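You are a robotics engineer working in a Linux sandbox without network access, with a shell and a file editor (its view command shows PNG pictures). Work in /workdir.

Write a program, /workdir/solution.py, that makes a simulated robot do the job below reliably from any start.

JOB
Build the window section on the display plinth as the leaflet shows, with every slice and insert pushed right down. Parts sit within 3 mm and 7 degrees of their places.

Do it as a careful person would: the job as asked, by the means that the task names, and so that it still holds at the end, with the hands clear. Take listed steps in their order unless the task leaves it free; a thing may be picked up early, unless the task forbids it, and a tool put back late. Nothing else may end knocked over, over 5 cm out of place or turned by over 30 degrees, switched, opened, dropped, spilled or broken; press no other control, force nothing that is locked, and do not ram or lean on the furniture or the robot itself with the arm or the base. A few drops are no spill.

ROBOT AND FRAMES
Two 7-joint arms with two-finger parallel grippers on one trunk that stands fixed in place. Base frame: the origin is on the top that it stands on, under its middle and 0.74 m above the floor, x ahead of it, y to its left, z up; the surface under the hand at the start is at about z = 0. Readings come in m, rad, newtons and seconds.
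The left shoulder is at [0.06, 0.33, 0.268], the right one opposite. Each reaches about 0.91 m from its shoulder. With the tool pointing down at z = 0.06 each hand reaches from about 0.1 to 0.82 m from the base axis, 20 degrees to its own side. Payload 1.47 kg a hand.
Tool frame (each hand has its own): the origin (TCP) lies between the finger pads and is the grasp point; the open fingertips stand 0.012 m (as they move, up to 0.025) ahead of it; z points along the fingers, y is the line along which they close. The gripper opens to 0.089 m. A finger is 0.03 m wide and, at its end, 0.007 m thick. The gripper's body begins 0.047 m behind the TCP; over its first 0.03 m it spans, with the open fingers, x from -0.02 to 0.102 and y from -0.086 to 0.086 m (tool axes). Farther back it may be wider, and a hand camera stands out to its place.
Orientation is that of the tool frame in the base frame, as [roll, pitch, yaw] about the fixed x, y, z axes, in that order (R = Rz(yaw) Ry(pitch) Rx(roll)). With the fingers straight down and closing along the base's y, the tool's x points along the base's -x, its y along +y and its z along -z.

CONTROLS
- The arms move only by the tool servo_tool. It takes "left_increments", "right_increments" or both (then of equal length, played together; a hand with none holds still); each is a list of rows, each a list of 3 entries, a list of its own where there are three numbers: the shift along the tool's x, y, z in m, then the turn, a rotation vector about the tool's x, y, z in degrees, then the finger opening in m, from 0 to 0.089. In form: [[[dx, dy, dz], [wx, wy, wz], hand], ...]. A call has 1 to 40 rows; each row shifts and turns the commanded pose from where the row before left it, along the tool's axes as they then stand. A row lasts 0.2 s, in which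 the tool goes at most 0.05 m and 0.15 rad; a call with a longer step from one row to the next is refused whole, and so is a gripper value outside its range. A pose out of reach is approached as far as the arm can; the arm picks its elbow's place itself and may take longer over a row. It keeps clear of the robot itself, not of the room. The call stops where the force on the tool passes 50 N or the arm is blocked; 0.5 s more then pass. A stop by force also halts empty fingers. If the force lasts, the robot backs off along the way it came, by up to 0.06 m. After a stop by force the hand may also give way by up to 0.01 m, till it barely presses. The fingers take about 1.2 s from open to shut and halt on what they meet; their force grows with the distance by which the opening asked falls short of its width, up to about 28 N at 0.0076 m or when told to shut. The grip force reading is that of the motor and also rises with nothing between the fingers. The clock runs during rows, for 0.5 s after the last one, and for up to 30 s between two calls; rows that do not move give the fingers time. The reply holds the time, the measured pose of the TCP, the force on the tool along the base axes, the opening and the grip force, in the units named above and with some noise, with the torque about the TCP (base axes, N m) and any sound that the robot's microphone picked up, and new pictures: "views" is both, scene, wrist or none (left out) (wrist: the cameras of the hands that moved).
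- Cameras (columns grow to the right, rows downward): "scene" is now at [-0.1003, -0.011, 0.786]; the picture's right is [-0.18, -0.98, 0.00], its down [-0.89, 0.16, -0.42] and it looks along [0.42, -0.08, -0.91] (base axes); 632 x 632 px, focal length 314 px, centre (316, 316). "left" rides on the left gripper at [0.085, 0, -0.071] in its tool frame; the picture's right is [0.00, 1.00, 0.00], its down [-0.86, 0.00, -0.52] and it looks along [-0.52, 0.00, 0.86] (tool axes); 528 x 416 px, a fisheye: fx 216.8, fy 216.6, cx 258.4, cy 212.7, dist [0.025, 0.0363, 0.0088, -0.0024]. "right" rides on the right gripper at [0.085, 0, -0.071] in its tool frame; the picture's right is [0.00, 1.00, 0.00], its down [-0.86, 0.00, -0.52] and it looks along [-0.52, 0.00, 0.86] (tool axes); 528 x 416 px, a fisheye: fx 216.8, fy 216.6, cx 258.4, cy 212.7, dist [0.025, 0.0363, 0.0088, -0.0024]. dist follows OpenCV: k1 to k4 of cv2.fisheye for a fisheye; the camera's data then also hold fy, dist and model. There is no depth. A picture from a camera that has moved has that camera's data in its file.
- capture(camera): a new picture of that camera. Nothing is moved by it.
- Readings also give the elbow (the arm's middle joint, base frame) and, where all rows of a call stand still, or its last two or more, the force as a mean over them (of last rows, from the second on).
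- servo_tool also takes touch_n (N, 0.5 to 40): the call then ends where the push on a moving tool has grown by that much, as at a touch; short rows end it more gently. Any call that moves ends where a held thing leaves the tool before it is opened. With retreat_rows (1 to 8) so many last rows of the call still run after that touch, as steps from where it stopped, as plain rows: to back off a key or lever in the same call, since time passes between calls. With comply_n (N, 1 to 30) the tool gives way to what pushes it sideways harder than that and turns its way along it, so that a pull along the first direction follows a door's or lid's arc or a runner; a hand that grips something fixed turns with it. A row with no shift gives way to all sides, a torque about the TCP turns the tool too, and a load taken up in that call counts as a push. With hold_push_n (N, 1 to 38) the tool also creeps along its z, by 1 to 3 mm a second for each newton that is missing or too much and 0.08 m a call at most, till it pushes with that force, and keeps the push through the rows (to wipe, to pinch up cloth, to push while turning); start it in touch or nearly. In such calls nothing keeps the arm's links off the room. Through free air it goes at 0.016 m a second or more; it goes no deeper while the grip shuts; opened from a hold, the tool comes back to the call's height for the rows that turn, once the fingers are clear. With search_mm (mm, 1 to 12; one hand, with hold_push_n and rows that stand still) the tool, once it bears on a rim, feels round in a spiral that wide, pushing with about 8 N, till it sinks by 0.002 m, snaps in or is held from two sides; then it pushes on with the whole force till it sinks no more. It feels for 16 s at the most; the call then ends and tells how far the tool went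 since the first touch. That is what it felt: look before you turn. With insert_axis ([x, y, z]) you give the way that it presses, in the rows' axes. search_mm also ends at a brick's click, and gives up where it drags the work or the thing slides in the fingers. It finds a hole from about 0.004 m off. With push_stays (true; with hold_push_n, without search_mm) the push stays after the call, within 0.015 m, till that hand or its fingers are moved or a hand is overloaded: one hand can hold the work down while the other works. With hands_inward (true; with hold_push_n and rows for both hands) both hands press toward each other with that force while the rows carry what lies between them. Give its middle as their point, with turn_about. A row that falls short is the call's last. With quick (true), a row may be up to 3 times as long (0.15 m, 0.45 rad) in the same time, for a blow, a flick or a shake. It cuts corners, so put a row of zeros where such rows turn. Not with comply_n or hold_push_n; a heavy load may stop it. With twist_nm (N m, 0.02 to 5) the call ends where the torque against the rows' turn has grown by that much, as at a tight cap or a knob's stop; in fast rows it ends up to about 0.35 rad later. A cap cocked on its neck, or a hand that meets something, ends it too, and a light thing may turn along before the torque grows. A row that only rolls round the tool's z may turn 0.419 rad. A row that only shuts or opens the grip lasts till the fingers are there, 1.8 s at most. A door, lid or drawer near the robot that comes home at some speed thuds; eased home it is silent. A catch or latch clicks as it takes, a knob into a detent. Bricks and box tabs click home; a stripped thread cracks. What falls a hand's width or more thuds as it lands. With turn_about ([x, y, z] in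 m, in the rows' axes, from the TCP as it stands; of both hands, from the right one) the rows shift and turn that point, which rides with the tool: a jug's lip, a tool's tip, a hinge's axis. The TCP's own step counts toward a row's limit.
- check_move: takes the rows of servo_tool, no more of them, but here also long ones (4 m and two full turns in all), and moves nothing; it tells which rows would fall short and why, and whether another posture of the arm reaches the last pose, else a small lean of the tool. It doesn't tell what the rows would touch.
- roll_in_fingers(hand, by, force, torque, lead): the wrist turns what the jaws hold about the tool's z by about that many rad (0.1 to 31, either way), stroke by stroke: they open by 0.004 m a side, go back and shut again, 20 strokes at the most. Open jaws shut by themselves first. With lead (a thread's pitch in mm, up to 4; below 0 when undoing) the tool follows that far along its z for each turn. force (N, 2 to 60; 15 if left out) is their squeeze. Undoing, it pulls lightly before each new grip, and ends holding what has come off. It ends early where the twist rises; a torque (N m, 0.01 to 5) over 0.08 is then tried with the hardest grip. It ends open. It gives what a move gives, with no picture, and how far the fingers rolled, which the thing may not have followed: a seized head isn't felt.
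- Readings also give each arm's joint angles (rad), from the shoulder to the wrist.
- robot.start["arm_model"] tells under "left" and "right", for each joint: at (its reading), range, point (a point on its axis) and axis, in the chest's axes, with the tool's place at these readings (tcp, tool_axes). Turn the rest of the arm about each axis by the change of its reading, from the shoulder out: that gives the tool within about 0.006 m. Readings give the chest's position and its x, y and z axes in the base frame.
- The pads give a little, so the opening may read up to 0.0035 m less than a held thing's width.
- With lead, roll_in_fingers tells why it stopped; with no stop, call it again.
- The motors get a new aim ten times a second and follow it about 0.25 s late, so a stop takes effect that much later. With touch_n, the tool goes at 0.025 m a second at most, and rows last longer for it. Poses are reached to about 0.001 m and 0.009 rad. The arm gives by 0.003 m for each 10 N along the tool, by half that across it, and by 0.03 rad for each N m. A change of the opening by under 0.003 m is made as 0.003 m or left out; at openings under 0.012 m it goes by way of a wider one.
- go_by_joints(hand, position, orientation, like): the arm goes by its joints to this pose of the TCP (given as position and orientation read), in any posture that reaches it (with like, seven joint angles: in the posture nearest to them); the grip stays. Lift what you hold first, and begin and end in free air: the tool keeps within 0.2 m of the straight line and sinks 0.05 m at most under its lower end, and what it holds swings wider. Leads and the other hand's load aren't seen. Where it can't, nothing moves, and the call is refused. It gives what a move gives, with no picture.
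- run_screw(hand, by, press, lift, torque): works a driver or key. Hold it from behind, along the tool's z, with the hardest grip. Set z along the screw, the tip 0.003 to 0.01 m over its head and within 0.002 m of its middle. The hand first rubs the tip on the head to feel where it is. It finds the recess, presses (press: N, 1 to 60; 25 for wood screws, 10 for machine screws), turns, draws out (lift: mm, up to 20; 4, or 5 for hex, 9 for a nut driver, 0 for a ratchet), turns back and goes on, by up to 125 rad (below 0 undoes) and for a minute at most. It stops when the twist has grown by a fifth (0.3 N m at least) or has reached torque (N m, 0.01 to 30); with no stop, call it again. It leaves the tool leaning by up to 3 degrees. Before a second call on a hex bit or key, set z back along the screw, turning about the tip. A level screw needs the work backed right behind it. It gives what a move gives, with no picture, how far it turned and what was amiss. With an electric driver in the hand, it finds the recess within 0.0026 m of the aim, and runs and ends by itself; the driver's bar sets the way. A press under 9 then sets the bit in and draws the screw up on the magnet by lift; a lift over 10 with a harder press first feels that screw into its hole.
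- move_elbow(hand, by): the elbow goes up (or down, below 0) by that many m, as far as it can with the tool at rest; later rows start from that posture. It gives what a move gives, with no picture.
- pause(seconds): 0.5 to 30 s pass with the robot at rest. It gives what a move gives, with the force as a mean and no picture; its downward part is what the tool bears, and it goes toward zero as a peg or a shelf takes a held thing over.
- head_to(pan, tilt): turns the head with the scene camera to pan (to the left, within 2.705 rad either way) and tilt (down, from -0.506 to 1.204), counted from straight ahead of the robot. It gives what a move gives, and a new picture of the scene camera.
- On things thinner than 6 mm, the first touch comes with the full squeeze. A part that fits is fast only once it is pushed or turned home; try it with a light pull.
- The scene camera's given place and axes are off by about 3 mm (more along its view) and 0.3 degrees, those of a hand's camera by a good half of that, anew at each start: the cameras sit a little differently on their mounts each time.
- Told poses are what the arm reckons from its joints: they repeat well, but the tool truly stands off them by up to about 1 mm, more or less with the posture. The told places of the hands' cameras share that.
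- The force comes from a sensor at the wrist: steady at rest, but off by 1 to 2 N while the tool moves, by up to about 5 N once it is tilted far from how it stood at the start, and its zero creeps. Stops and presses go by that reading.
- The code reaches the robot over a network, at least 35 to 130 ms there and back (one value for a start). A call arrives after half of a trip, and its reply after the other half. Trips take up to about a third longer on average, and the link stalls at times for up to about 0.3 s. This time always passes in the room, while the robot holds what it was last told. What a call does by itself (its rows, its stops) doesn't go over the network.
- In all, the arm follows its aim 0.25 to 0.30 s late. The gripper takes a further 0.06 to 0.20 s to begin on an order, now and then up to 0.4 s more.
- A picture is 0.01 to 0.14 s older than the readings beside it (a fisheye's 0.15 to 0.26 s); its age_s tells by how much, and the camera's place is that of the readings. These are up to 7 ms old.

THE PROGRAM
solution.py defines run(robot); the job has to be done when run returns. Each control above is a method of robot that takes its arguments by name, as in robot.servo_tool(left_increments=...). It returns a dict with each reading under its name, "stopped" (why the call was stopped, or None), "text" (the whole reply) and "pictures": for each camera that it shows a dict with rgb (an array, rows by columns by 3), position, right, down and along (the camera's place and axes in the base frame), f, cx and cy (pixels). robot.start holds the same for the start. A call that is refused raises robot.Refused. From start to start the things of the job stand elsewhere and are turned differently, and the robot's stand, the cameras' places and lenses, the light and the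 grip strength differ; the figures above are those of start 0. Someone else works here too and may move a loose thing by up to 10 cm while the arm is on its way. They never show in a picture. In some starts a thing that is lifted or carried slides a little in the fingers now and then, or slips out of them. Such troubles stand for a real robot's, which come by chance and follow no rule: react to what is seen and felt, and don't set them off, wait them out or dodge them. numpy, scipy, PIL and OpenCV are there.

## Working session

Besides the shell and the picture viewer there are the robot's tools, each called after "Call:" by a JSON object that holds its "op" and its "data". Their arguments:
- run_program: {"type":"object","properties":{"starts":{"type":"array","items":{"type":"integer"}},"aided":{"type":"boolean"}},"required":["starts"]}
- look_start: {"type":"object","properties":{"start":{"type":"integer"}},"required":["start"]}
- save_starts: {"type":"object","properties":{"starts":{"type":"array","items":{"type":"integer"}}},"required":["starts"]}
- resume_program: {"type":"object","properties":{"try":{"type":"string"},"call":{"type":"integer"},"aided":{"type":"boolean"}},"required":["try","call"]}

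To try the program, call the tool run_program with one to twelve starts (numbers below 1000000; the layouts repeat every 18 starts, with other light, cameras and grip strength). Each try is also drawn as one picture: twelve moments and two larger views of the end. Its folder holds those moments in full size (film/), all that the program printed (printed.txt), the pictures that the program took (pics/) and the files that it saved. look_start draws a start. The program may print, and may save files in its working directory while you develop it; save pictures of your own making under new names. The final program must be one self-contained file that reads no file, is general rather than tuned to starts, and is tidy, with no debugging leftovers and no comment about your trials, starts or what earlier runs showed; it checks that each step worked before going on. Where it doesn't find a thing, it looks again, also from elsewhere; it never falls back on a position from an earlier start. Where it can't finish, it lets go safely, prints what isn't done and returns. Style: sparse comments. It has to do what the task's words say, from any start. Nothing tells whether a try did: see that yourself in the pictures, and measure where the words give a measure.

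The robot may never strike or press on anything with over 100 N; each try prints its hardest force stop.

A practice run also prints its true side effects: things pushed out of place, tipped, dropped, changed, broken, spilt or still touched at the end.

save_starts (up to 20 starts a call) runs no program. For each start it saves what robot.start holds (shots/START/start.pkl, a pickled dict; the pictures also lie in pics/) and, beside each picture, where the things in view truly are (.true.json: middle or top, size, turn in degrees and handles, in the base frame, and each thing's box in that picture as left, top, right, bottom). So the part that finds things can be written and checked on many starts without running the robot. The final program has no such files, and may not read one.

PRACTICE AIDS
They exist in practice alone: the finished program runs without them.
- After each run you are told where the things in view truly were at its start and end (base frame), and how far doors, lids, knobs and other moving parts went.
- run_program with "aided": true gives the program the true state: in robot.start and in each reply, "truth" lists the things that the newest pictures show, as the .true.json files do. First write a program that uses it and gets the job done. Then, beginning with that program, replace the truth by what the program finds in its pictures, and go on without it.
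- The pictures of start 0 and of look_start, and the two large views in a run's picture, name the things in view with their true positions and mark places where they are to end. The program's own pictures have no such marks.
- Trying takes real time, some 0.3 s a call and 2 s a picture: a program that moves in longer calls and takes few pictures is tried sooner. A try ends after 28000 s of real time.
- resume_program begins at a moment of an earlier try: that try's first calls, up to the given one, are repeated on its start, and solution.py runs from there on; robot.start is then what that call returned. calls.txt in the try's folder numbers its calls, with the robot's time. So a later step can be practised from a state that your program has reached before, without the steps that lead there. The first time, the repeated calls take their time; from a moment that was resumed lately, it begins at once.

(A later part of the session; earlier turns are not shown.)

```bash
cd /workdir/dev; sed -n 1,330p job.py
```

```text
# ---------------------------------------------------------------- the job

# Waypoints (mm along the plinth's axes, from the part's place) that keep a part off its neighbours on the way down.
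ENTRY = {'frame': [(3, 0, 14), (0, 0, 14)], 'sash': [(0, -3, 14), (0, 0, 14)], 'bead': [(2.5, -2.5, 14), (0, 0, 14)],
         'glazing': [(-1.5, -2.5, 15), (-1.5, 0, 15), (-1.5, 0, 5), (0.3, 0, 5)]}
SURVEYS = [[(0.26, 0.50, 135, 0), (0.48, 0.44, 90, -15), (0.45, 0.18, 90, -15), (0.22, 0.13, 180, -10)],
           [(0.20, 0.52, 180, -15), (0.40, 0.55, 180, 0), (0.40, 0.32, 135, -15), (0.32, 0.08, 90, 0)]]
SEARCH_ORDER = ['holder', 'sash', 'frame', 'cill', 'glazing', 'bead', 'square steel', 'wide steel', *SLOTS]
LEVEL = [4 * MM, 4 * MM, 0.1 * MM, 0.01 * DEG, 0.01 * DEG, 8 * DEG]
LOOSE = [3 * MM, 3 * MM, 3 * MM, 2 * DEG, 2 * DEG, 4 * DEG]
SNUG = [0.7 * MM, 0.7 * MM, 0.5 * MM, 0.5 * DEG, 0.5 * DEG, 1 * DEG]
IN_SLOT = [3 * MM, 3 * MM, 0.1 * MM, 2 * DEG, 2 * DEG, 3 * DEG]
TUMBLED = [5 * MM, 5 * MM, 5 * MM, 8 * DEG, 8 * DEG, 8 * DEG]
CLOSE = (8, 5, 3, 2, 1.5)
SURE = 0.45
LEANS = range(-90, 91, 15)

# Finger opening (mm) for pressing a part down, and the most that may take (N).
PRESSES = {'square steel': (22, 44), 'wide steel': (22, 44), 'yellow foam': (14, 44), 'green foam': (14, 44),
           'bridge': (0, 10), 'bead': (6, 10)}

Plan = collections.namedtuple('Plan', 'cost arm grasp pick put end short final')


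class Mishap(Exception):
    """A step went wrong in a way that a new attempt may mend."""


def is_insert(name):
    return SEATS[name][0] != 'plinth'


def either_way_up(name, T):
    """T and, for a part that is the same upside down, that pose too; the more upright one first."""
    return sorted([T] + [SHAPES[name].upended(T)] * (SHAPES[name].turns > 1), key=lambda T: -T[2, 2])


def best_of(matches):
    return max(matches, key=lambda found: found[1], default=(None, 0.0))


class Job:
    def __init__(self, robot):
        self.robot, self.state = robot, dict(robot.start)
        self.arms = [Arm(robot, side, self.state) for side in ('right', 'left')]
        self.arm, self.held = self.arms[0], None
        self.where, self.last_seen, self.built = {}, {}, []

    # ---- the bench as it is known

    def things(self, but=(), near=None):
        things = [(T, SHAPES[name].boxes) for name, T in self.where.items() if name not in but]
        things.append((self.where['plinth'], SLAB + [WALL]))
        return [thing for thing in things if near is None or np.linalg.norm(thing[0][:3, 3] - near[:3, 3]) < 0.25]

    def room(self, but=()):
        return solids(self.things(but) + [BENCH])

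    def whole_bench(self):
        P = apply(self.where['plinth'], corners(TOP))[:, :2]
        return np.array([np.maximum(P.min(0), (-0.03, -1)), P.max(0)])

    def routes(self, start, goal, name=None, held=None):
        tops = [heights(T, SHAPES[part].boxes)[1] for part, T in self.where.items() if part in SEATS and part != name]
        load = [(held, SHAPES[name].boxes)] if name else []
        return routes(start, goal, self.room([name]), max(0.128, max(tops, default=0) + 0.014), load)

    def seats(self, name):
        host, x, y = SEATS[name]
        T, turns = self.where[host], SHAPES[name].turns
        at = apply(T, (x * MM, y * MM, 0))
        return [flat(at[0], at[1], yaw_of(T) + 2 * math.pi * k / turns, DECK) for k in range(turns)]

    def nearest_seat(self, name, T):
        return min(self.seats(name), key=lambda seat: np.linalg.norm(seat - T))

    def error(self, name, T):
        """How far the part at T is off its place: sideways, upward and in angle."""
        seat, shape = self.nearest_seat(name, T), SHAPES[name]
        off = shape.middle(T) - shape.middle(seat)
        return np.hypot(*off[:2]), off[2], np.linalg.norm(rotvec(seat[:3, :3].T @ T[:3, :3]))

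    def seated(self, name, T):
        sideways, up, angle = self.error(name, T)
        return sideways < (2.3 if name == 'bridge' else 3) * MM and up < 2 * MM and angle < 5.5 * DEG

    def started(self, name, T):
        """Whether all that the part needs is a push."""
        sideways, up, angle = self.error(name, T)
        if is_insert(name):
            return sideways < 5 * MM and up < SHAPES[SEATS[name][0]].height and angle < 8 * DEG
        return name in PRESSES and up < 12 * MM and self.seated(name, raised(T, -up))

    def forget(self, name):
        self.last_seen[name] = SHAPES[name].middle(self.where.pop(name))

    # ---- moving about

    def go(self, T, name=None):
        arm = self.arm
        for stops in self.routes((arm.aim, arm.turn), posture(arm, T)[0], name, self.held):
            if arm.reaches(stops):
                return arm.follow(stops, 0.6 if name else 1.0)
        return False

    def park(self):
        arm, T = self.arm, tool_at((0.30, self.arm.sign * 0.52, 0.30), self.arm.sign * math.pi / 2)
        if np.linalg.norm(arm.aim - T) > 0.1 and not self.go(T):
            arm.home()

    def use(self, arm):
        """Park the other arm, and take this arm's own reckoning of the plinth."""
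        if arm is not self.arm:
            self.park()
        self.arm = arm
        if arm.plinth is not None:
            change = arm.plinth @ inv(self.where['plinth'])
            for name in ['plinth', *self.built]:
                self.where[name] = change @ self.where[name]

    # ---- looking

    def survey(self, stations):
        views, sign = [], self.arm.sign
        self.arm.opening = WIDEST
        for x, y, yaw, lean in stations:
            if any(self.go(tool_at((x, sign * y, z), sign * yaw * DEG, lean * DEG)) for z in (0.24, 0.33)):
                views.append(self.arm.look())
        return views

    def circle(self, p, z, headings, back=0.03):
        """Pictures of the point p from those of the headings that can be reached."""
        poses = [tool_at(np.r_[p[:2], z] - rot(EZ * yaw) @ EX * back, yaw) for yaw in headings]
        poses.sort(key=lambda T: posture(self.arm, T)[0][1])
        ends = [abs(posture(self.arm, T)[0][1] - self.arm.turn) for T in (poses[0], poses[-1])]
        return [self.arm.look() for T in poses[::1 if ends[0] < ends[1] else -1] if self.go(T)]

    def around(self, p, z, first, back):
        """As circle, all the way round, with the help of the other arm where this one doesn't reach."""
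        views = []
        for arm in sorted(self.arms, key=lambda arm: -arm.sign * p[1] - 0.4 * (arm is self.arm)):
            if len(views) < 2:
                self.use(arm)
                arm.opening = WIDEST
                views += self.circle(p, z, first + np.arange(4) * math.pi / 2, back)
        return views

    def side_view(self, name, T):
        """One more picture of the part at T, from a quarter turn away."""
        arm, shape = self.arm, SHAPES[name]
        p = np.r_[shape.middle(T)[:2], max(0.15, heights(T, shape.boxes)[1] + 0.04)]
        poses = [tool_at(p, arm.turn + k * 70 * DEG) for k in (-1, 1)]
        poses.sort(key=lambda T: posture(arm, T)[1] + abs(posture(arm, T)[0][1] - arm.turn))
        return [arm.look()] if any(map(self.go, poses)) else []

    def match(self, name, views, guesses, sigma, reaches=CLOSE):
        """The best of the poses that the guesses lead to, and the share of its edges that the pictures show."""
        found = []
        for guess in guesses if views else ():
            P = apply(guess, SHAPES[name].points[::20])
            near = sorted(views, key=lambda v: -v.sees(P) / np.linalg.norm(v.T[:3, 3] - P.mean(0)))[:5]
            T, share, count = fit(near, SHAPES[name], guess, sigma, reaches, blockers=self.things([name], guess))
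            found.append((T, share * min(1, count / 50)))
        return best_of(found)

    def locate(self, name, views, area, base=0.0):
        """The best match of a thing standing on the bench, or of a part from the holder in its slot."""
        if name in SLOTS:
            holders = [self.where['holder'] @ flat(0, 0, turn) for turn in (0, math.pi) if 'holder' in self.where]
            return self.match(name, views, [T @ SLOTS[name] for T in holders], IN_SLOT)
        others = self.things([name, *SLOTS] if name == 'holder' else [name])[:-1 if base else None] + POSTS
        found = [(*self.match(name, views, [guess], LEVEL, (5, 3, 2, 1.5)), score)
                 for score, guess in candidates(views, SHAPES[name], *area, others, count=6, base=base)]
        return max(found, key=lambda f: f[1] + f[2] / 2)[:2]

    def grounded(self, name, poses):
        """The poses, each put down on the bench or on the plinth's deck."""
        shape, floors = SHAPES[name], []
        for T in poses:
            inside = np.abs(apply(inv(self.where['plinth']), shape.middle(T))) < SLAB[0][1]
            floors.append(DECK * inside[:2].all())
        return [raised(T, floor - heights(T, shape.boxes)[0]) for T, floor in zip(poses, floors)]

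    def search(self, name, views, area):
        """The best match of a part that may have come to rest anywhere and anyhow."""
        shape, found = SHAPES[name], [self.locate(name, views, area)]
        if found[0][1] < 0.65:
            seat = self.seats(name)[0]
            if np.all((area[0] < seat[:2, 3]) & (seat[:2, 3] < area[1])):
                lifts = np.arange(0, 60 if name in PRESSES else 15, 6) * MM
                matches = [self.match(name, views, [raised(seat, lift)], LOOSE) for lift in lifts]
                found += [(T, share) for T, share in matches if T[2, 3] > DECK - 3 * MM]
            found.append(self.locate(name, views, area, DECK))
            for guesses in tumbled(views, shape, *area, self.things([name]) + POSTS):
                found.append(self.match(name, views, guesses + self.grounded(name, guesses), TUMBLED))
        return best_of(found)

    def take_stock(self, views):
        for name in SEARCH_ORDER:
            if name not in self.where:
                T, share = self.locate(name, views, self.whole_bench())
                if share > 0.38:
                    self.where[name] = T

    def prepare(self):
        for arm in self.arms:
            arm.home()
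        self.state.update(self.robot.head_to(pan=0.0, tilt=1.1))
        scene, plinth = View(self.state['pictures']['scene'], Camera()), SHAPES['plinth']
        self.where['leaflet'] = leaflet_in(scene)
        self.where['plinth'] = candidates([scene], plinth, (0.05, -0.35), (0.55, 0.35), cell=3 * MM)[0][1]
        views = []
        for arm in self.arms:
            self.use(arm)
            wide = self.survey(SURVEYS[0])
            p = apply(self.where['plinth'], (0, -0.03, 0))
            close = self.circle(p, 0.15, np.array([0, 0.5, 1]) * math.pi * arm.sign, 0.0)
            close += self.circle(p, 0.06, np.array([0, 0.5]) * math.pi * arm.sign, -0.02)
            middle = self.where['plinth'][:2, 3]
            rough = candidates(close, plinth, middle - 0.03, middle + 0.03)[0][1]
            arm.plinth = calibrate(close + wide, calibrate(close, rough))
            if fit(close, plinth, arm.plinth, LEVEL, (1.5,))[1] < SURE:
                raise Mishap('the plinth is not to be seen')
            self.use(arm)
            views += close + wide
        self.where['leaflet'] = self.match('leaflet', views, [self.where['leaflet']], LEVEL, (12, 8, 5, 3))[0]
        self.take_stock(views)
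        if any(name not in self.where for name in SEATS):
            for arm in self.arms[::-1]:
                self.use(arm)
                views += self.survey(SURVEYS[1])
            self.take_stock(views)

    def follow_holder(self, views, area):
        old, (T, share) = self.where['holder'], self.locate('holder', views, area)
        if share > SURE:
            change = T @ flat(0, 0, math.pi * (T[:2, 0] @ old[:2, 0] < 0)) @ inv(old)
            for name in {'holder', *SLOTS} & set(self.where) - set(self.built):
                self.where[name] = change @ self.where[name]

    def find(self, name):
        """Search round the place where the part was last seen, or else the whole bench."""
        shape, p, views = SHAPES[name], self.last_seen.pop(name, None), []
        if p is None:
            for arm in sorted(self.arms, key=lambda arm: arm is not self.arm):
                self.use(arm)
                views += self.survey(SURVEYS[0] + SURVEYS[1][::-1])
            T, share = self.search(name, views, self.whole_bench()) if views else (None, 0)
            if share < 0.25:
                raise Mishap('it is not to be seen')
            p = shape.middle(T)
        views, area = self.around(p, 0.17, 0, 0.03) or views, p[:2] + [[-0.16], [0.16]]
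        if not views:
            raise Mishap('it is out of reach')
        if name in SLOTS and 'holder' in self.where:
            self.follow_holder(views, area)
        T, share = self.search(name, views, area)
        if share > 0.3 and (share < 0.65 or not upright(T) or T[2, 3] > 8 * MM):
            self.where[name] = T
            views += self.around(shape.middle(T), heights(T, shape.boxes)[1] + 0.09, math.pi / 4, 0.06)
            del self.where[name]
            guesses = look_alikes(shape, T)
            T, share = self.match(name, views, guesses + self.grounded(name, guesses), LOOSE)
        if share < SURE:
            raise Mishap('it is not to be seen')
        if name == 'glazing' and not upright(T):
            T = max(T, shape.upended(T), key=lambda T: pale_edges(views, T))
        self.where[name] = either_way_up(name, T)[0]

    # ---- choosing a way

    def free_spot(self, name, arm):
        """A place on the bench where the part can be set down and taken anew."""
        others, T = solids(self.things([name])), self.where[name]
        spots = [flat(x, arm.sign * y) for x in np.arange(0.26, 0.5, 0.04) for y in np.arange(0.04, 0.5, 0.04)]
        probe = [np.array([[-0.02, -0.02, 0], [0.02, 0.02, 0.2]])]
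        return min(spots, key=lambda S: 0.1 * np.linalg.norm(S[:3, 3] - T[:3, 3]) -
                   min(0.09, clearance(solids([(S, probe)]), others)))

    def grasps(self, name, room):
        """The ways to take the part as it is, each with how poor it is."""
        starts = either_way_up(name, self.where[name])
        for T, (face, size, poor), flip, lean in itertools.product(starts, faces(name), (0, 180), LEANS):
            grasp = Grasp(SHAPES[name], T, face, size, flip, lean)
            if min(posture(arm, T @ grasp.G)[1] for arm in self.arms) > 6:
                continue
            lift = grasp.back_off(room)
            if lift is not None and grasp.room(T, POST_SOLIDS) > 0 and grasp.holds():
                yield grasp, poor + 40 * max(0, 0.012 - grasp.room(T, room)) + 60 * lift

    def ends(self, name, grasp, room, arm, spot):
        """Where the part may go next: the pose, how far short of it to let go, whether it is its place, the detour."""
        standing, gap = upright(grasp.start), grasp.width + 4 * MM
        if name == 'bridge' or standing and (grasp.thin or name not in SLOTS):
            for seat in self.seats(name):
                short = grasp.short(seat, room)
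                if short is not None and (short < 14 * MM or name in SLOTS or is_insert(name)):
                    yield seat, short, True, 0
        rests = [laid(grasp.shape, side) for side in SIDES.get(name, [EX, EY, -EX, -EY]) if not standing]
        for rest in rests + [np.eye(4)] * (name != 'bridge'):
            if (rest @ grasp.G)[2, 2] > -0.4 or not grasp.frees(rest, gap):
                continue
            for k in range(8):
                end, detour = spot @ flat(0, 0, k * math.pi / 4) @ rest, 2
                if not upright(end):
                    top = math.atan2(end[1, 2], end[0, 2])
                    regrips = [tool_at(end[:3, 3], top, 45 * DEG), tool_at(end[:3, 3], top + math.pi, -45 * DEG)]
                    detour = 10 + sum(posture(arm, T)[1] for T in regrips)
                if grasp.room(raised(end, 8 * MM), room) > 7 * MM:
                    yield end, grasp.short(end, room) or 0.0, False, detour

    def plans(self, name):
        room, found = self.room([name]), []
        spots = {arm: self.free_spot(name, arm) for arm in self.arms}
        for (grasp, poor), arm in itertools.product(self.grasps(name, room), self.arms):
            pick, effort = posture(arm, grasp.start @ grasp.G)
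            effort += poor + max(0, -arm.sign * grasp.start[1, 3])
            for end, short, final, detour in self.ends(name, grasp, room, arm, spots[arm]) if effort < 7 else ():
                put, strain = posture(arm, raised(end @ grasp.G, short))
                cost = effort + strain + 10 * short + 0.05 * abs(pick[1] - put[1]) + detour
                found.append(Plan(cost, arm, grasp, pick, put, end, short, final))
        return sorted(found, key=lambda plan: plan.cost)

    def choose(self, name):
        """The easiest plan that an arm can follow, with its ways to the part and on from there."""
        ways, checks = {}, 0
        for plan in self.plans(name):
            arm, grasp = plan.arm, plan.grasp
```

```bash
cd /workdir/dev; sed -n 330,600p job.py
```

```text
            arm, grasp = plan.arm, plan.grasp
            if checks > 80:
                break
            self.use(arm)
            if (arm, grasp) not in ways:
                ways[arm, grasp] = None
                for stops in itertools.islice(self.routes((arm.aim, arm.turn), plan.pick), 2):
                    checks += 1
                    if arm.reaches(stops):
                        ways[arm, grasp] = stops
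                        break
            there = ways[arm, grasp]
            for onward in itertools.islice(self.routes(plan.pick, plan.put, name, inv(grasp.G)), 2) if there else ():
                checks += 1
                if arm.reaches(there + onward):
                    return plan, there, onward
        self.forget(name)
        raise Mishap('no arm can take it')

    # ---- handling

    def take(self, name, plan, there):
        arm, grasp, expected = plan.arm, plan.grasp, plan.grasp.start
        arm.opening = grasp.wide
        over = (grasp.over(expected), plan.pick[1])
        if not arm.follow(there[:-1] + [over]):
            raise Mishap('the arm was stopped on its way')
        views, sigma = [arm.look()], LEVEL
        if name in SLOTS or not upright(expected):
            views, sigma = views + self.side_view(name, expected), IN_SLOT
            self.go(over[0])
        T, share = self.match(name, views, [expected], sigma)
        if share < SURE:
            self.forget(name)
            raise Mishap('it is not where it was')
        self.where[name] = T
        if grasp.room(T, self.room([name])) < -0.5 * MM:
            raise Mishap('it has shifted')
        if arm.settle(grasp.over(T)):
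            arm.move(T @ grasp.G, 0.3, touch_n=4)
        if np.linalg.norm((arm.T - T @ grasp.G)[:3, 3]) < 4 * MM:
            arm.grip(grasp.opening)
            if self.holding(grasp):
                slip = inv(arm.T) @ T @ grasp.G
                self.held = pose(slip[:3, 3] * (1, 0, 1), rot(rotvec(slip[:3, :3]) * EY)) @ inv(grasp.G)
                self.forget(name)
                return T
            arm.grip(grasp.wide)
        arm.move(grasp.over(T), 0.3)
        self.forget(name)
        raise Mishap('the fingers missed it')

    def holding(self, grasp):
        return max(grasp.opening + 1.2 * MM, grasp.width - 13 * MM) < self.arm.gap < grasp.width + 4 * MM

    def check_hold(self, grasp):
        if not self.holding(grasp):
            raise Mishap('it slipped out of the fingers')

    def track(self, name, grasp):
        """Look at the part in the hand and take in how it has slid."""
        arm, shape, view = self.arm, SHAPES[name], self.arm.look()
        self.check_hold(grasp)
        if grasp.thin:
            self.held = edge_on(view, shape, arm.T, self.held)
        else:
            self.held = in_hand(view, shape, arm.T, self.held, self.things(near=arm.T))
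        return view

    def sight(self, name, plan):
        """Where the part has to end, as seen from above that place."""
        view, host = self.track(name, plan.grasp), SEATS[name][0]
        if not plan.final:
            return plan.end
        end, blockers = self.nearest_seat(name, plan.end), self.things([host])[:-1]
        blockers.append((self.arm.T @ self.held, SHAPES[name].boxes))
        doubt = [MM, MM, 0.3 * MM, 1e-4, 1e-4, 0.5 * DEG]
        T, share, count = fit([view], SHAPES[host], self.where[host], doubt, (4, 3, 2, 1.5), blockers=blockers)
        if share > 0.4 and count > 40:
            end = T @ inv(self.where[host]) @ end
            end[2, 3] = DECK
        elif is_insert(name):
            raise Mishap(f'the {host} is not in its place')
        return end

    def hover(self, name, end):
        """The height over end at which the part is clear of everything round that place."""
        part = solids([(end, SHAPES[name].boxes)])
        tops = [heights(T, [box])[1] for T, boxes in self.things(near=end) for box in boxes
                if clearance(solids([(T, [box])]), part) < 4.5 * MM]
        return max(0.03, *tops, 0.03) + 6 * MM - heights(end, SHAPES[name].boxes)[0]

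    def push(self, goal, limit):
        """Creep down to goal or till the force passes the limit; tells how far off its middle the foot then bears."""
        for _, force, torque in self.arm.creep(goal):
            if force[2] > limit:
                foot = (self.arm.T @ self.held - self.arm.T)[:3, 3]
                return np.cross(EZ, torque - np.cross(foot, force)) / force[2]
        return np.zeros(3)

    def lower(self, name, plan, hover):
        """Bring the part down in its place, an insert far enough into its chamber to stand there."""
        arm, bias, axes = self.arm, np.zeros(3), self.where['plinth'][:3, :3]
        insert, mouth = plan.final and is_insert(name), SHAPES[SEATS[name][0]].height
        stop = max(plan.short, mouth - 24 * MM) if insert else plan.short
        path = [np.array([x * MM, y * MM, max(z * MM, stop)]) for x, y, z in ENTRY.get(name, []) if plan.final]
        path.append(np.r_[path[-1][:2] if path else (0, 0), mouth + 3 * MM if insert else stop or -3 * MM])
        for _ in range(6):
            end = self.sight(name, plan)
            goal = shifted(end @ inv(self.held), bias)
            arm.settle(shifted(goal, axes @ np.r_[path[0][:2], hover]))
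            arm.tare()
            all(arm.move(shifted(goal, axes @ p), 0.1, touch_n=8) for p in path)
            self.check_hold(plan.grasp)
            lever = self.push(raised(goal, stop), 6 if insert else 12)
            if name == 'bridge' and plan.final and (arm.T @ self.held - end)[2, 3] < stop + 10 * MM:
                return arm.relax()
            self.track(name, plan.grasp)
            off = (arm.T @ self.held - end)[:3, 3]
            if insert and off[2] < mouth - 1.8 * MM:
                self.push(raised(arm.T, stop - off[2]), 30)
                off = (arm.T @ self.held - end)[:3, 3]
            arm.relax()
            if off[2] < (mouth - 5 * MM if insert else stop + (2 if plan.final else 4) * MM):
                if not stop or insert or not plan.final or np.hypot(*off[:2]) < 2.3 * MM:
                    return
            bias = 0.7 * bias - unit(lever) * 1.5 * MM
            hover = min(hover, off[2] + 6 * MM) if insert else hover
            arm.move(raised(arm.aim, hover - off[2]), 0.2)
        raise Mishap('it does not go in')

    def release(self, name, grasp):
        arm = self.arm
        self.where[name], self.held = arm.T @ self.held, None
        arm.grip(min(WIDEST, grasp.width + 4 * MM))
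        arm.rise(grasp.over(self.where[name])[2, 3] - (self.where[name] @ grasp.G)[2, 3] + 5 * MM)

    def abandon(self, name, grasp, origin):
        """Set the part down where it came from, if it is still in the fingers."""
        arm = self.arm
        self.state.update(self.robot.pause(seconds=1))
        with contextlib.suppress(Mishap):
            self.check_hold(grasp)
            self.go(raised(origin @ inv(self.held), 0.03), name)
            self.track(name, grasp)
            if np.linalg.norm((arm.T @ self.held - origin)[:2, 3]) < 0.02:
                arm.settle(raised(origin @ inv(self.held), 0.03))
            arm.move(raised(arm.aim, -heights(arm.T @ self.held, SHAPES[name].boxes)[0] - 2 * MM), 0.1, touch_n=5)
            self.release(name, grasp)
            return self.forget(name)
        self.last_seen[name], self.held = arm.T[:3, 3], None

    def inspect(self, name, guesses, sigma):
        """See how the part stands now that the hand has left it."""
        views = [self.arm.look()]
        T, share = self.match(name, views, guesses, sigma)
        if share < SURE or name in SLOTS or not (self.seated(name, T) or self.started(name, T)):
            views += self.side_view(name, guesses[0])
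            T, share = self.match(name, views, guesses, sigma)
        if share < SURE:
            self.forget(name)
            raise Mishap('it did not stay where it was put')
        self.where[name] = T

    def transfer(self, name):
        plan, there, onward = self.choose(name)
        arm, grasp = plan.arm, plan.grasp
        origin = self.take(name, plan, there)
        try:
            if not arm.move(raised(arm.aim, onward[0][0][2, 3] - arm.aim[2, 3]), 0.4):
                raise Mishap('the lift was cut short')
            self.track(name, grasp)
            if not arm.follow(onward[1:-1], 0.6):
                raise Mishap('the carry was cut short')
            self.track(name, grasp)
            hover = self.hover(name, plan.end)
            if not arm.move(raised(plan.end @ inv(self.held), hover), 0.5):
                raise Mishap('the carry was cut short')
            self.lower(name, plan, hover)
        except Mishap:
            self.abandon(name, grasp, origin)
            raise
        self.release(name, grasp)
        if not plan.final:
            self.forget(name)
        elif is_insert(name):
            self.inspect(name, [raised(plan.end, self.where[name][2, 3] - DECK)], SNUG)
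        else:
            self.inspect(name, [self.where[name], plan.end] if plan.short else [self.where[name]], LOOSE)

    def press(self, name):
        """Push a started part right down with the fingertips; tells whether they got there."""
        arm, T, height, plinth = self.arm, self.where[name], SHAPES[name].height, self.where['plinth']
        top, narrow, limit = apply(T, (0, 0, height)), 'steel' not in name, PRESSES[name][1]
        arm.opening = PRESSES[name][0] * MM
        at = np.r_[top[:2], DECK + height + tip_ahead(arm.opening)] - narrow * 7.5 * MM * plinth[:3, 1]
        poses = [tool_at(at, yaw_of(plinth) + yaw * DEG) for yaw in ((90, 270) if narrow else (45, 135, 225, 315))]
        poses.sort(key=lambda P: posture(arm, P)[1] + 0.1 * abs(posture(arm, P)[0][1] - arm.turn))
        proud = top[2] - DECK - height
        home = next((P for P in poses if self.go(raised(P, proud + 0.025))), None)
        if home is None:
            raise Mishap('no way to press it')
        if arm.move(raised(home, proud + 6 * MM), 0.2, touch_n=4):
            arm.settle(raised(home, proud + 6 * MM))
        arm.tare()
        felt = [0.0]
        for left, force, _ in arm.creep(raised(home, -0.7 * MM if narrow else -1.5 * MM)):
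            felt.append(force[2])
            if force[2] > limit or left < 2.5 * MM and force[2] > np.median(felt[-5:]) + 3:
                break
        proud = max(0.0, arm.T[2, 3] - home[2, 3])
        arm.relax()
        arm.rise(0.04)
        self.where[name] = raised(self.nearest_seat(name, T), proud)
        self.inspect(name, [self.where[name], T if is_insert(name) else raised(T, DECK + proud - T[2, 3])], SNUG)
        return proud < 1.2 * MM

    def install(self, name, pressed):
        mishaps = collections.Counter()
        for _ in range(24):
            try:
                if name not in self.where:
                    self.find(name)
                T = self.where[name]
                if pressed and self.seated(name, T):
                    self.where[name] = self.nearest_seat(name, T)
                    return self.built.append(name)
                if self.started(name, T):
                    pressed = self.press(name) or not is_insert(name)
                else:
                    self.transfer(name)
            except Mishap as mishap:
                print(f'{name}: {mishap}')
                mishaps[str(mishap)] += 1
                if mishaps[str(mishap)] > 5:
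                    break
        raise Mishap(f'the {name} could not be fitted')

    def review(self):
        """Look over the whole section, and fit again what has come out of its place."""
        views = self.around(apply(self.where['plinth'], (0, -0.03, 0)), 0.17, 0, 0.03)
        for name in SEATS:
            T, share = self.match(name, views, [self.where[name]], LOOSE)
            if share < 0.3 or share > SURE and not self.seated(name, T):
                self.built.remove(name)
                self.forget(name)
                self.install(name, pressed=True)


def run(robot):
    job = Job(robot)
    try:
        job.prepare()
        for name in SEATS:
            job.install(name, pressed=not is_insert(name))
        job.review()
    except Mishap as mishap:
        print(f'Stopped: {mishap}.')
    job.park()
    missing = [name for name in SEATS if name not in job.built]
    print(f'Not done: {", ".join(missing)}.' if missing else 'The window section is built.')
```

```bash
cd /workdir/dev; cat vision.py; cat harness.py; cat t35.py; cat ed.py
```

```text
# ---------------------------------------------------------------- finding things

IN_HAND = [0.5 * MM, 0.3 * MM, 2 * MM, 0.3 * DEG, 2 * DEG, 0.3 * DEG]


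def weigh(d, w, reach):
    return w / (1 + (d / (0.35 * reach)) ** 2) ** 2 / 0.6 ** 2


def fit(views, shape, T, sigma, reaches=(5, 3, 2, 1.5), frame=None, blockers=()):
    """Pose near T that matches the pictures, with the share of edges seen there and their number.

    sigma is the doubt in T: three shifts and three turns along and about the axes of frame."""
    frame = pose(T[:3, 3]) if frame is None else frame
    A, pivot = frame[:3, :3], frame[:3, 3]
    prior, x, moved = 1 / np.asarray(sigma) ** 2, np.zeros(6), T
    for reach in reaches:
        measured = [measure(v, shape, moved, reach, blockers) for v in views]
        say, P, g, d, w, outline = map(np.concatenate, zip(*measured))
        if len(d) < 12:
            return T, 0.0, 0
        J = np.hstack([g @ A, np.cross(P - pivot - A @ x[:3], g) @ A])
        step = np.zeros(6)
        for scale in (2.0, 1.4, 1.0):
            W = say * weigh(d - J @ step, w, reach * scale)
            step = np.linalg.solve(J.T @ (J * W[:, None]) + np.diag(prior), J.T @ (W * d) - prior * x)
        x += step
        moved = frame @ pose(x[:3], rot(x[3:])) @ inv(frame) @ T
    agree = np.minimum(w / 0.45, 1) * np.exp(-((d - J @ step) / 0.8) ** 2)
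    lying = abs(moved[2, 2]) < 0.8
    return moved, float(max(agree.mean(), lying * np.average(agree, weights=1 + 3 * outline))), len(d)


def slide(down, tilt, forward=0.0):
    return pose((forward, 0, down), rot(EY * tilt))


def in_hand(view, shape, tool, held, blockers):
    """The part's pose in the tool's frame; it was held there last, and may have slid down or swung since."""
    best, shape = (0.35, held), shape.shaded()
    for down, tilt in [(0, 0), *itertools.product((2, 5, 8), (-6, -3, 0, 3, 6))]:
        guess = tool @ slide(down * MM, tilt * DEG) @ held
        T, share, _ = fit([view], shape, guess, IN_HAND, (3, 2, 1.5), tool, blockers)
        best = max(best, (share + 0.06 * (down == 0), inv(tool) @ T), key=lambda found: found[0])
    return best[1]


def edge_on(view, shape, tool, held):
    """As in_hand for a thin part: its corners must explain the sharp steps in the strip between the fingers."""
    eye, angles = apply(inv(tool), view.T[:3, 3]), np.arange(15, 85, 0.1) * DEG
    strip = eye * (1, 0, 1) + 0.11 * np.column_stack([-np.cos(angles), 0 * angles, np.sin(angles)])
    light = sum(view.read(view.light, view.project(apply(tool, strip + EY * k * MM))) for k in (-0.3, 0.3)) / 2
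    slope, true = (np.linalg.norm(ndimage.gaussian_filter1d(values, 1.5, 0, 1), axis=1)
                   for values in (light ** (1 / GAMMA), light))
    peaks, about = signal.find_peaks(slope, prominence=1.0, wlen=15)
    steps = angles[[k - 2 + np.argmax(true[k - 2:k + 3]) if k > 1 else k for k in peaks]]
    sharp = about['prominences'] / (about['prominences'] + 4)

    P, R = apply(held, shape.points), held[:3, :3]
    facing = np.maximum(*((normal @ R.T * (eye - P)).sum(1) for normal in (shape.n1, shape.n2))) > 0
    x, _, z = P[facing & (np.abs(shape.tangent @ R[1]) > 0.9) & (np.abs(P[:, 1]) < 1.2 * MM)].T
    slides = np.mgrid[-3:10:0.3, -10:10:0.2, -1:1.1:0.5].reshape(3, -1, 1)
    down, tilt, forward = slides * np.array([MM, DEG, MM])[:, None, None]
    seen = np.arctan2(z * np.cos(tilt) - x * np.sin(tilt) + down - eye[2],
                      eye[0] - x * np.cos(tilt) - z * np.sin(tilt) - forward)
    met = np.exp(-(np.abs(seen[..., None] - steps).min(1) / (0.35 * DEG)) ** 2)
    inside = (steps > seen.min(1, keepdims=True)) & (steps < seen.max(1, keepdims=True))
    far = (slides[..., 0].T ** 2) @ [1, 2, 10]
    score = (met - inside * (1 - met)) @ sharp + 0.3 * np.exp(-far / 8) - far / 300
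    k = np.argmax(score)
    return slide(down[k, 0], tilt[k, 0], forward[k, 0]) @ held


def calibrate(views, T):
    """Fit the views' shared camera mount, in place, together with the plinth's pose."""
    mount, shape = views[0].camera.mount, SHAPES['plinth']
    prior = 1 / np.array([3 * MM] * 3 + [0.3 * DEG] * 3 + [0.02, 0.02, 0.1 * MM, 0.02 * DEG, 0.02 * DEG, 0.1]) ** 2
    x = np.zeros(12)
    x[:6] = np.r_[mount[:3, 3], rotvec(mount[:3, :3])]
    for reach in (9, 7, 5, 3, 2, 1.5, 1.5):
        H, b = np.diag(prior), -prior * x
        for v in views:
            say, P, g, d, w, _ = measure(v, shape, T, reach)
            W, C = say * weigh(d, w, reach), v.T
            J = np.hstack([-g @ C[:3, :3], -np.cross(P - C[:3, 3], g) @ C[:3, :3], g, np.cross(P - T[:3, 3], g)])
            H, b = H + J.T @ (J * W[:, None]), b + J.T @ (W * d)
        step = np.linalg.solve(H, b)
        x += step
        mount[:] = pose(x[:3], rot(x[3:6]))
        T = pose(T[:3, 3] + step[6:9], rot(step[9:]) @ T[:3, :3])
    return T


def plan_view(views, colour, levels, lo, hi, cell):
    """Over each cell of the bench: how far the colour fills all levels, or with no colour the slope of brightness."""
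    P = np.stack([grid(lo, hi, cell, z) for z in levels])
    total, weight = 0, 0
    for v in views:
        maps = v.project(P).astype(np.float32)

        def seen(image):
            return np.min([cv2.remap(image, uv, None, cv2.INTER_LINEAR) for uv in maps], 0)

        ray = v.T[:3, 3] - P[-1]
        w = (seen(v.clear) * ray[..., 2] / np.linalg.norm(ray, axis=-1) ** 3 * v.focal[0] ** 2)[..., None]
        if colour:
            value = seen(likeness(cv2.GaussianBlur(v.rgb, (0, 0), 0.7), colour))[..., None]
        else:
            image = cv2.GaussianBlur(seen(v.rgb.mean(2)), (0, 0), 0.7 * MM / cell)
            g = np.stack(np.gradient(image, cell / MM)[::-1], -1)
            value = g / np.sqrt((g ** 2).sum(-1, keepdims=True) + 5.0 ** 2)
        total, weight = total + value * w, weight + w
    return (total / (weight + 2e4)).astype(np.float32)


def footprint(things, origin, size, cell):
    mask = np.zeros(size, np.uint8)
    for T, boxes in things:
        for box in boxes:
            at = (apply(T, corners(box))[:, :2] - origin) / cell
            cv2.fillConvexPoly(mask, cv2.convexHull((at * 16).round().astype(np.int32)), 1, shift=4)
    return mask


def stamps(shape, T, half, cell, filled):
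    """The patterns that plan_view shows of the shape at T: its footprint against each side, or its top's edges."""
    if filled:
        mask = footprint([(T, shape.boxes)], -half * cell, (2 * half + 1, 2 * half + 1), cell)
        gap = ndimage.distance_transform_edt(1 - mask) * cell
        y, x = np.indices(mask.shape) - half
        quarter = (np.arctan2(y, x) - math.atan2(T[1, :3].sum(), T[0, :3].sum())) // (math.pi / 2) % 4
        sides = [(gap > 1.6 * MM) & (gap < 6.1 * MM) & (quarter == k) for k in range(4)]
        return [(mask / mask.sum() - side / max(side.sum(), 1)).astype(np.float32) for side in sides]
    top = (shape.kind != OUTLINE) & (shape.n1 @ T[2, :3] > 0.9)
    inward, at = -shape.n2[top] @ T[:2, :3].T, apply(T, shape.points[top])[:, :2] / cell + half
    out, corner = np.zeros((2 * half + 1, 2 * half + 1, 2), np.float32), np.floor(at).astype(int)
    for step in ((0, 0), (0, 1), (1, 0), (1, 1)):
        k = corner + step
        np.add.at(out, (k[:, 1], k[:, 0]), inward * np.prod(1 - np.abs(at - k), axis=1)[:, None])
    return [out / int(top.sum())]


def candidates(views, shape, lo, hi, taken=(), cell=1.5 * MM, count=4, base=0.0):
    """The likeliest poses of the shape standing in a rectangle of the bench."""
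    radius, foot = np.linalg.norm(shape.points[:, :2], axis=1).max(), shape.points[:, 2].min()
    half = int((radius + 7 * MM) / cell) + 1
    filled = shape.colour not in ('white', 'steel')
    levels = base + foot + (shape.height - foot) * np.array([0.1, 0.5, 0.9] if filled else [1.0])
    field = plan_view(views, filled and shape.colour, levels, np.add(lo, -half * cell), np.add(hi, half * cell), cell)
    span = 2 * math.pi / shape.turns
    best, turn = -1.0, 0.0
    for yaw in np.linspace(0, span, math.ceil(span / min(10 * DEG, 2.2 * cell / radius)), endpoint=False):
        patterns = stamps(shape, flat(0, 0, yaw), half, cell, filled)
        score = np.sort([cv2.matchTemplate(field, p, cv2.TM_CCORR) for p in patterns], 0)[:2].mean(0)
        best, turn = np.maximum(best, score), np.where(score > best, yaw, turn)
    best[footprint(taken, lo, best.shape, cell) > 0] = -1
    found = []
    for _ in range(count):
        i, j = np.unravel_index(np.argmax(best), best.shape)
        found.append((float(best[i, j]), flat(lo[0] + j * cell, lo[1] + i * cell, turn[i, j], base)))
        cv2.circle(best, (int(j), int(i)), int(0.02 / cell), -1.0, -1)
    return found


def colour_cloud(views, colour, lo, hi, cell, taken):
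    """For each small cube over the bench, indexed z, y, x: how far all views see the colour there."""
    P = np.stack([grid(lo, hi, cell, z) for z in np.arange(0, 0.15, cell)])
    total, weight = 0, 0.5
    for v in views:
        uv = v.project(P).astype(np.float32).reshape(-1, P.shape[2], 2)
        like, clear = (cv2.remap(image.astype(np.float32), uv, None, cv2.INTER_LINEAR)
                       for image in (likeness(cv2.GaussianBlur(v.rgb, (0, 0), 0.7), colour), v.clear))
        total, weight = total + like * clear, weight + clear
    cloud = (total / weight).reshape(P.shape[:3]) ** 2
    for T, boxes in taken:
        Q = apply(inv(T), P)
        for low, high in boxes:
            cloud[((Q > low - MM) & (Q < high + MM)).all(-1)] = 0
    return cloud


def look_alikes(shape, T):
    """T and the other poses in which the shape fills about the same room."""
    box = shape.mark[1] if shape.mark and shape.mark[0] == shape.colour else shape.boxes[0]
    size, middle = box[1] - box[0], pose(box.mean(0))
    turns = [R for R in Rotation.create_group('O').as_matrix() if np.all(np.abs(R) @ size < 1.45 * size)]
    return [T @ middle @ pose(R=R) @ inv(middle) for R in sorted(turns, key=lambda R: -R.trace())]


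def tumbled(views, shape, lo, hi, taken, count=3):
    """Groups of likely poses of the shape lying anyhow in a rectangle of the bench."""
    colour, box = shape.mark or (shape.colour, shape.boxes[0])
    cell, half = max(3 * MM, np.prod(hi - lo) ** 0.5 / 190), (box[1] - box[0]) / 2
    cloud = colour_cloud(views, colour, lo, hi, cell, taken)
    lattice = np.array([k for k in itertools.product((-1, -0.4, 0.4, 1), repeat=3) if np.abs(k).max() == 1])
    points = np.vstack([lattice * (half - 1 * MM), lattice * half + np.trunc(lattice) * 5 * MM])
    signs, rng = np.repeat([1, -0.7], len(lattice)) / len(lattice), np.random.default_rng(0)
    blobs, found = ndimage.gaussian_filter(cloud, np.median(half) / 2 / cell), []
    for _ in range(count):
        seed = np.array(np.unravel_index(np.argmax(blobs), blobs.shape)[::-1]) * cell
        at, turn = np.tile(seed, (1500, 1)), Rotation.random(1500, rng)
        for spread in np.geomspace(1, 0.06, 20):
            at = at + rng.normal(0, 9 * MM * spread, at.shape)
            turn = Rotation.from_rotvec(rng.normal(0, 0.3 * spread, at.shape)) * turn
            cubes = (at[:, :, None] + turn.as_matrix() @ points.T) / cell
            score = ndimage.map_coordinates(cloud, cubes.swapaxes(0, 1)[::-1], order=1) @ signs
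            keep = np.repeat(np.argsort(-score)[:60], 15)
            at, turn = at[keep], turn[keep]
        T, margin = pose(at[0], turn[0].as_matrix()), np.array([[-0.02], [0.02]])
        used = [(T, [box - box.mean(0) + margin]), (pose(seed), [margin * np.ones(3)])]
        blobs[:, footprint(used, 0, blobs.shape[1:], cell) > 0] = -1
        T = shifted(T, np.r_[lo, 0])
        if colour == shape.colour:
            found.append((score.max(), look_alikes(shape, T @ pose(-box.mean(0)))))
        else:
            turns = [rot(EZ * yaw * DEG) @ rot(EX * tilt * DEG) for yaw in range(0, 360, 15) for tilt in (0, 90, 180)]
            found.append((score.max(), [pose(T[:3, 3], R) @ pose(-box.mean(0)) for R in turns]))
    return [poses for score, poses in found if score >= 0.5 * max(0, *(f[0] for f in found))]


def pale_edges(views, T):
    """How plainly the glazing at T shows the pale cut edges that its panes have at the top alone."""
    lines = np.array([[(x, y + k, 75) for x in range(-18, 33, 2) for y in (-12, 12)] for k in (-4.5, 0, 4.5)]) * MM
    total = 0
    for v in views:
        uv = v.project(apply(T, lines))
        left, middle, right = v.read(v.rgb[..., 1], uv)[..., 0]
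        ridge = np.clip(middle - np.maximum(left, right), 0, 30) * v.read(v.clear, uv[1])[:, 0]
        total += ridge.mean()
    return total


def leaflet_in(view):
    """The pose in which the leaflet's border best parts light from dark."""
    shape, shifts = SHAPES['leaflet'], grid((0.25, -0.45), (0.75, 0.3), 0.012).reshape(-1, 1, 3)
    image, found = cv2.GaussianBlur(view.rgb.min(2), (0, 0), 1.5), []
    for yaw in np.arange(-114, -65, 4) * DEG:
        T = flat(0, 0, yaw) @ SLOPE
        inner, outer = (view.read(image, view.project(apply(T, (shape.points + shape.n2 * k)[::4]) + shifts))
                        for k in (-8 * MM, 10 * MM))
        score = np.clip(inner - outer, -20, 50).mean((1, 2))
        found.append((score.max(), shifted(T, shifts[np.argmax(score), 0])))
    return max(found, key=lambda f: f[0])[1]


# ================= DEV HARNESS =================
import pickle, glob, sys, time as _time, traceback
np.set_printoptions(precision=1, suppress=True, linewidth=200)
NAMES = {'cill': 'cill slice', 'frame': 'frame slice', 'sash': 'sash slice', 'square steel': 'square steel insert', 'wide steel': 'wide steel insert', 'yellow foam': 'yellow foam insert', 'green foam': 'green foam insert', 'glazing': 'glazing slice', 'bridge': 'blue glazing bridge', 'bead': 'bead slice', 'plinth': 'display plinth', 'holder': 'insert holder', 'leaflet': 'leaflet'}
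OPT = dict(last=None, drop={}, verbose=True)
#OPTS
LOG, SHOTS, TRUTH, CUR, SHORT = [], [], {}, {}, []
_print = print
def log(*a):
    LOG.append(f'[{CUR["robot"].n} {CUR["job"].state["time"]:.0f}] ' + ' '.join(f'{x:.2f}' if isinstance(x, float) else str(x) for x in a))
def print(*a):
    log('PRINT', *a); SHORT.append(' '.join(map(str, a)))
def dpose(A, B):
    D = inv(B) @ A
    return np.r_[D[:3, 3] / MM, rotvec(D[:3, :3]) / DEG]
def vs(name, T):
    t = TRUTH.get(NAMES[name])
    if not t or T is None: return ''
    if name == 'leaflet': return f'err {(apply(T, (0, 0.15, 0)) - t["centre"]) / MM} {yaw_of(T) / DEG - t["yaw"]:.1f}'
    e = (SHAPES[name].middle(T) - t['centre']) / MM
    if name == 'plinth': e[2] = 0
    return f'err {e} yaw {wrap(yaw_of(T) - t["yaw"] * DEG, 2 * math.pi / SHAPES[name].turns) / DEG:.1f} tilt {math.degrees(math.acos(np.clip(T[2, 2], -1, 1))):.0f}/{t["tilt"]}'

class Counter:
    def __init__(self, robot):
        self.robot, self.n, self.start, self.Refused = robot, 0, robot.start, robot.Refused
    def __getattr__(self, k):
        def call(**kw):
            self.n += 1
            r = getattr(self.robot, k)(**kw)
            if r.get('pictures'): TRUTH.update({t['name']: t for t in r.get('truth', [])})
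            if r.get('stopped'): log('   stop:', r['stopped'][:70], 'z', r[CUR['job'].arm.side + '_position'][2] / MM) if 'changed by as' not in r['stopped'] else 0
            if r.get('sound'): log('   sound:', r['sound'])
            return r
        return call

_look = Arm.look
def look(arm):
    v = _look(arm); job = CUR['job']
    f = sys._getframe(1); st = []
    while f:
        if f.f_code.co_name in Job.__dict__: st.append(f.f_code.co_name)
        f = f.f_back
    SHOTS.append(dict(tag='/'.join(st[::-1][1 if CUR.get('name') else 0:]) + ' ' + CUR.get('name', ''), hand=arm.side, pic=arm.state['pictures'][arm.side], mount=arm.camera.mount.copy(), gain=arm.camera.gain,
                      where=dict(job.where), held=job.held, truth=dict(TRUTH), call=CUR['robot'].n, state={k: x for k, x in arm.state.items() if k != 'pictures'}))
    return v
Arm.look = look

_creep = Arm.creep
def creep(arm, goal):
    rec = []
    try:
        for left, F, M in _creep(arm, goal):
            rec.append(f'{left / MM:.1f}:{F[2]:.0f}'); yield left, F, M
    finally:
        if rec: log('   creep', ' '.join(rec), 'side', F[:2], 'xy', (arm.T[:2, 3] - goal[:2, 3]) / MM, 'gap', arm.gap / MM)
Arm.creep = creep

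def wrap_method(name, after):
    old = getattr(Job, name)
    def new(self, *a, **k):
        before = self.held
        r = old(self, *a, **k); after(self, r, before, *a); return r
    setattr(Job, name, new)
def _match(self, r, b, name, views, guesses, *a):
    if sys._getframe(2).f_code.co_name not in ('locate', 'search') and r[0] is not None: log('  match', sys._getframe(2).f_code.co_name, name, len(views), 'q', float(r[1]), 'moved', dpose(r[0], guesses[0]), vs(name, r[0]))
wrap_method('match', _match)
wrap_method('locate', lambda self, r, b, name, *a: log('  locate', name, 'q', float(r[1]), None if r[0] is None else r[0][:3, 3] / MM, vs(name, r[0])))
wrap_method('search', lambda self, r, b, name, *a: log('  search', name, 'q', float(r[1]), vs(name, r[0])))
wrap_method('choose', lambda self, r, b, name: log('---', name, r[0].arm.side, f'cost {r[0].cost:.1f} w {r[0].grasp.width} lean {math.atan2(-r[0].pick[0][2, 0], -r[0].pick[0][2, 2]) / DEG:.0f}->{math.atan2(-r[0].put[0][2, 0], -r[0].put[0][2, 2]) / DEG:.0f} yaw {r[0].pick[1] / DEG:.0f}->{r[0].put[1] / DEG:.0f} short {r[0].short / MM:.0f} final {r[0].final} up {r[0].end[2, 2]:.0f}'))
wrap_method('track', lambda self, r, b, name, g: log('  track', name, 'slid', dpose(self.held @ inv(b), np.eye(4)), 'q', CUR.get('inq'), vs(name, self.arm.T @ self.held), 'gap', self.arm.gap / MM))
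wrap_method('sight', lambda self, r, b, name, plan: log('  sight', name, dpose(r, plan.end), 'q', CUR.get('qs')[-1:]))
_fit = fit
def fit(*a, **k):
    r = _fit(*a, **k); CUR['qs'] = CUR.get('qs', [])[-15:] + [round(r[1], 2)]; return r
_in_hand = in_hand
def in_hand(*a):
    CUR['qs'] = []; r = _in_hand(*a); CUR['inq'] = max(CUR['qs']); return r
_go = Job.go
def go(self, T, name=None):
    r = _go(self, T, name)
    if not r: log('   no go', self.arm.side, T[:3, 3] / MM, round(heading(T) / DEG), sys._getframe(1).f_code.co_name)
    return r
Job.go = go
_push = Job.push
def push(self, goal, limit):
    r = _push(self, goal, limit); log('   lever', r[:2] / MM, 'limit', limit); return r
Job.push = push

def drop(job, name, rng):
    plan, there, onward = job.choose(name); arm = plan.arm
    origin = job.take(name, plan, there)
    low = 0.019 if name in SLOTS else 0.008
    arm.move(raised(arm.aim, low + rng.uniform(0, 0.03)), 0.4)
    a = rng.uniform(0, 6.28); lean = {'cill': 45, 'frame': 60, 'sash': 55, 'square steel': 27, 'wide steel': 26, 'glazing': 24, 'bead': 15}.get(name, 8) * rng.uniform(0.9, 1.3)
    d = np.array([math.cos(a), math.sin(a), 0])
    if name in ('glazing', 'cill'): d = origin[:3, 0 if name == 'glazing' else 1] * np.sign(d[0])
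    if name not in SLOTS: arm.move(raised(arm.aim, 0.025), 0.4)
    arm.move(pose(arm.aim[:3, 3], rot(d * lean * DEG) @ arm.aim[:3, :3]), 0.4)
    if name not in SLOTS: arm.move(raised(arm.aim, 0.004 - heights(arm.T @ job.held, SHAPES[name].boxes)[0]), 0.3)
    arm.grip(plan.grasp.wide + 0.01); job.held = None
    arm.rise(0.1)
    p = job.last_seen[name]
    job.arm.opening = WIDEST
    return p

_transfer = Job.transfer
def transfer(self, name):
    rng = CUR.setdefault('rng', np.random.default_rng(int(self.where['plinth'][0, 3] * 1e7)))
    CUR['rows'] = None
    if name not in CUR.setdefault('slipped', set()) and rng.random() < OPT.get('slips', {}).get(name, OPT.get('p', 0)):
        CUR['slipped'].add(name); CUR['rows'] = int(rng.integers(3, 26))
    try: return _transfer(self, name)
    finally: CUR['rows'] = None
Job.transfer = transfer
_send = Arm.send
def send(arm, poses, **o):
    if CUR.get('rows') is not None and CUR['job'].held is not None and len(poses) > 1:
        if CUR['rows'] <= len(poses):
            k, CUR['rows'] = max(1, CUR['rows']), None
            _send(arm, poses[:k], **o); arm.grip(arm.gap + 0.012)
            log('FORCED SLIP', CUR['name'], arm.T[:3, 3] / MM); SHORT.append('FORCED ' + CUR['name'])
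            return False
        CUR['rows'] -= len(poses)
    return _send(arm, poses, **o)
Arm.send = send

def drops(job):
    rng = np.random.default_rng(int(job.where['plinth'][0, 3] * 1e6))
    for name in OPT['drops']:
        CUR['name'] = name
        try:
            p = drop(job, name, rng)
        except Mishap as e:
            print(name, e); continue
        log('DROPPED', name)
        for k in range(6):
            try:
                if name not in job.where: job.find(name)
                log('FOUND', name, job.where[name][:3, 3] / MM, vs(name, job.where[name]))
                if upright(job.where[name]): SHORT.append(f'{name} up {k}'); break
                if name == 'bridge': break
                job.transfer(name)
            except Mishap as e:
                print(name, e)
        else:
            SHORT.append(f'{name} FAILED')

def run(robot):
    robot = Counter(robot); job = Job(robot); CUR.update(robot=robot, job=job); t0 = _time.time()
    try:
        if robot.start['time'] > 0:
            f = sorted(glob.glob(f'/workdir/runs/*/snap_*_{robot.start["time"]:.1f}.pkl'))[-1]
            robot.n = int(f.split('_')[-2])
            mine, arms, k, tr = pickle.load(open(f, 'rb'))
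            job.__dict__.update(mine); job.arm = job.arms[k]; TRUTH.update(tr)
            for arm, d in zip(job.arms, arms):
                arm.camera.__dict__.update(d.pop('camera')); arm.__dict__.update(d)
        else:
            job.prepare()
            for arm in job.arms: log(arm.side, vs('plinth', arm.plinth), 'mount', arm.camera.mount[:3, 3] / MM)
        if OPT.get('drops'): return drops(job)
        for name in SEATS:
            if OPT['last'] == 'prepare': break
            if name in job.built: continue
            CUR['name'] = name
            pickle.dump(({k: v for k, v in job.__dict__.items() if k not in ('robot', 'state', 'arms', 'arm')},
                         [{k: (v.__dict__ if k == 'camera' else v) for k, v in a.__dict__.items() if k not in ('robot', 'state')} for a in job.arms], job.arms.index(job.arm), TRUTH),
                        open(f'snap_{name.replace(" ", "")}_{robot.n}_{job.state["time"]:.1f}.pkl', 'wb'))
            if OPT.get('tip') == 'all' or name in OPT.get('tip', ()):
                try:
                    if name not in job.where: job.find(name)
                    drop(job, name, np.random.default_rng(int(job.where['plinth'][0, 3] * 1e6) + len(job.built))); log('TIPPED', name)
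                except Mishap as e: print('tip', name, e)
            job.install(name, pressed=not is_insert(name))
            if name == OPT['last']: break
        else:
            CUR['name'] = 'end'
            if hasattr(job, 'review'): job.review()
            job.park()
    except Mishap as e:
        print('Stopped:', e)
    except Exception:
        print(traceback.format_exc()[-900:])
    finally:
        pickle.dump(SHOTS, open('shots.pkl', 'wb'))
        open('log.txt', 'w').write('\n'.join(LOG) + '\n')
        _print('; '.join(SHORT), '| built', len(job.built), f'real {_time.time() - t0:.0f}')
exec(open('J.py').read())
run=sys.argv[1]; lo,hi=int(sys.argv[2]),int(sys.argv[3]); name=sys.argv[4]
S=[s for s in pickle.load(open(f'../runs/{run}/shots.pkl','rb')) if lo<s['call']<=hi]
job=Job(FakeRobot(pickle.load(open('/workdir/shots/0/start.pkl','rb')))); job.where=dict(S[-1]['where'])
def lean(T): return round(math.atan2(-T[2,0],-T[2,2])/DEG)
room=job.room([name]); T=job.where[name]; print(T[2,:3].round(2).tolist(),SHAPES[name].middle(T)/MM)
for (k,(face,size,poor)),flip,l in itertools.product(enumerate(faces(name)),(0,180),LEANS):
    g=Grasp(SHAPES[name],T,face,size,flip,l)
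    c=[posture(a,T@g.G)[1] for a in job.arms]
    if min(c)>6: continue
    lift=g.back_off(room)
    print(k,size[0],flip,l,lean(T@g.G),np.array(c),lift,g.holds(),g.frees(T,g.wide),round(g.room(T,room),4))
P=job.plans(name); print(len(P))
def sub(s,old,new):
    assert s.count(old)>=1, old
    return s.replace(old,new)
def between(s,a,b,new):
    i=s.index(a); j=s.index(b,i); return s[:i]+new+s[j:]
```

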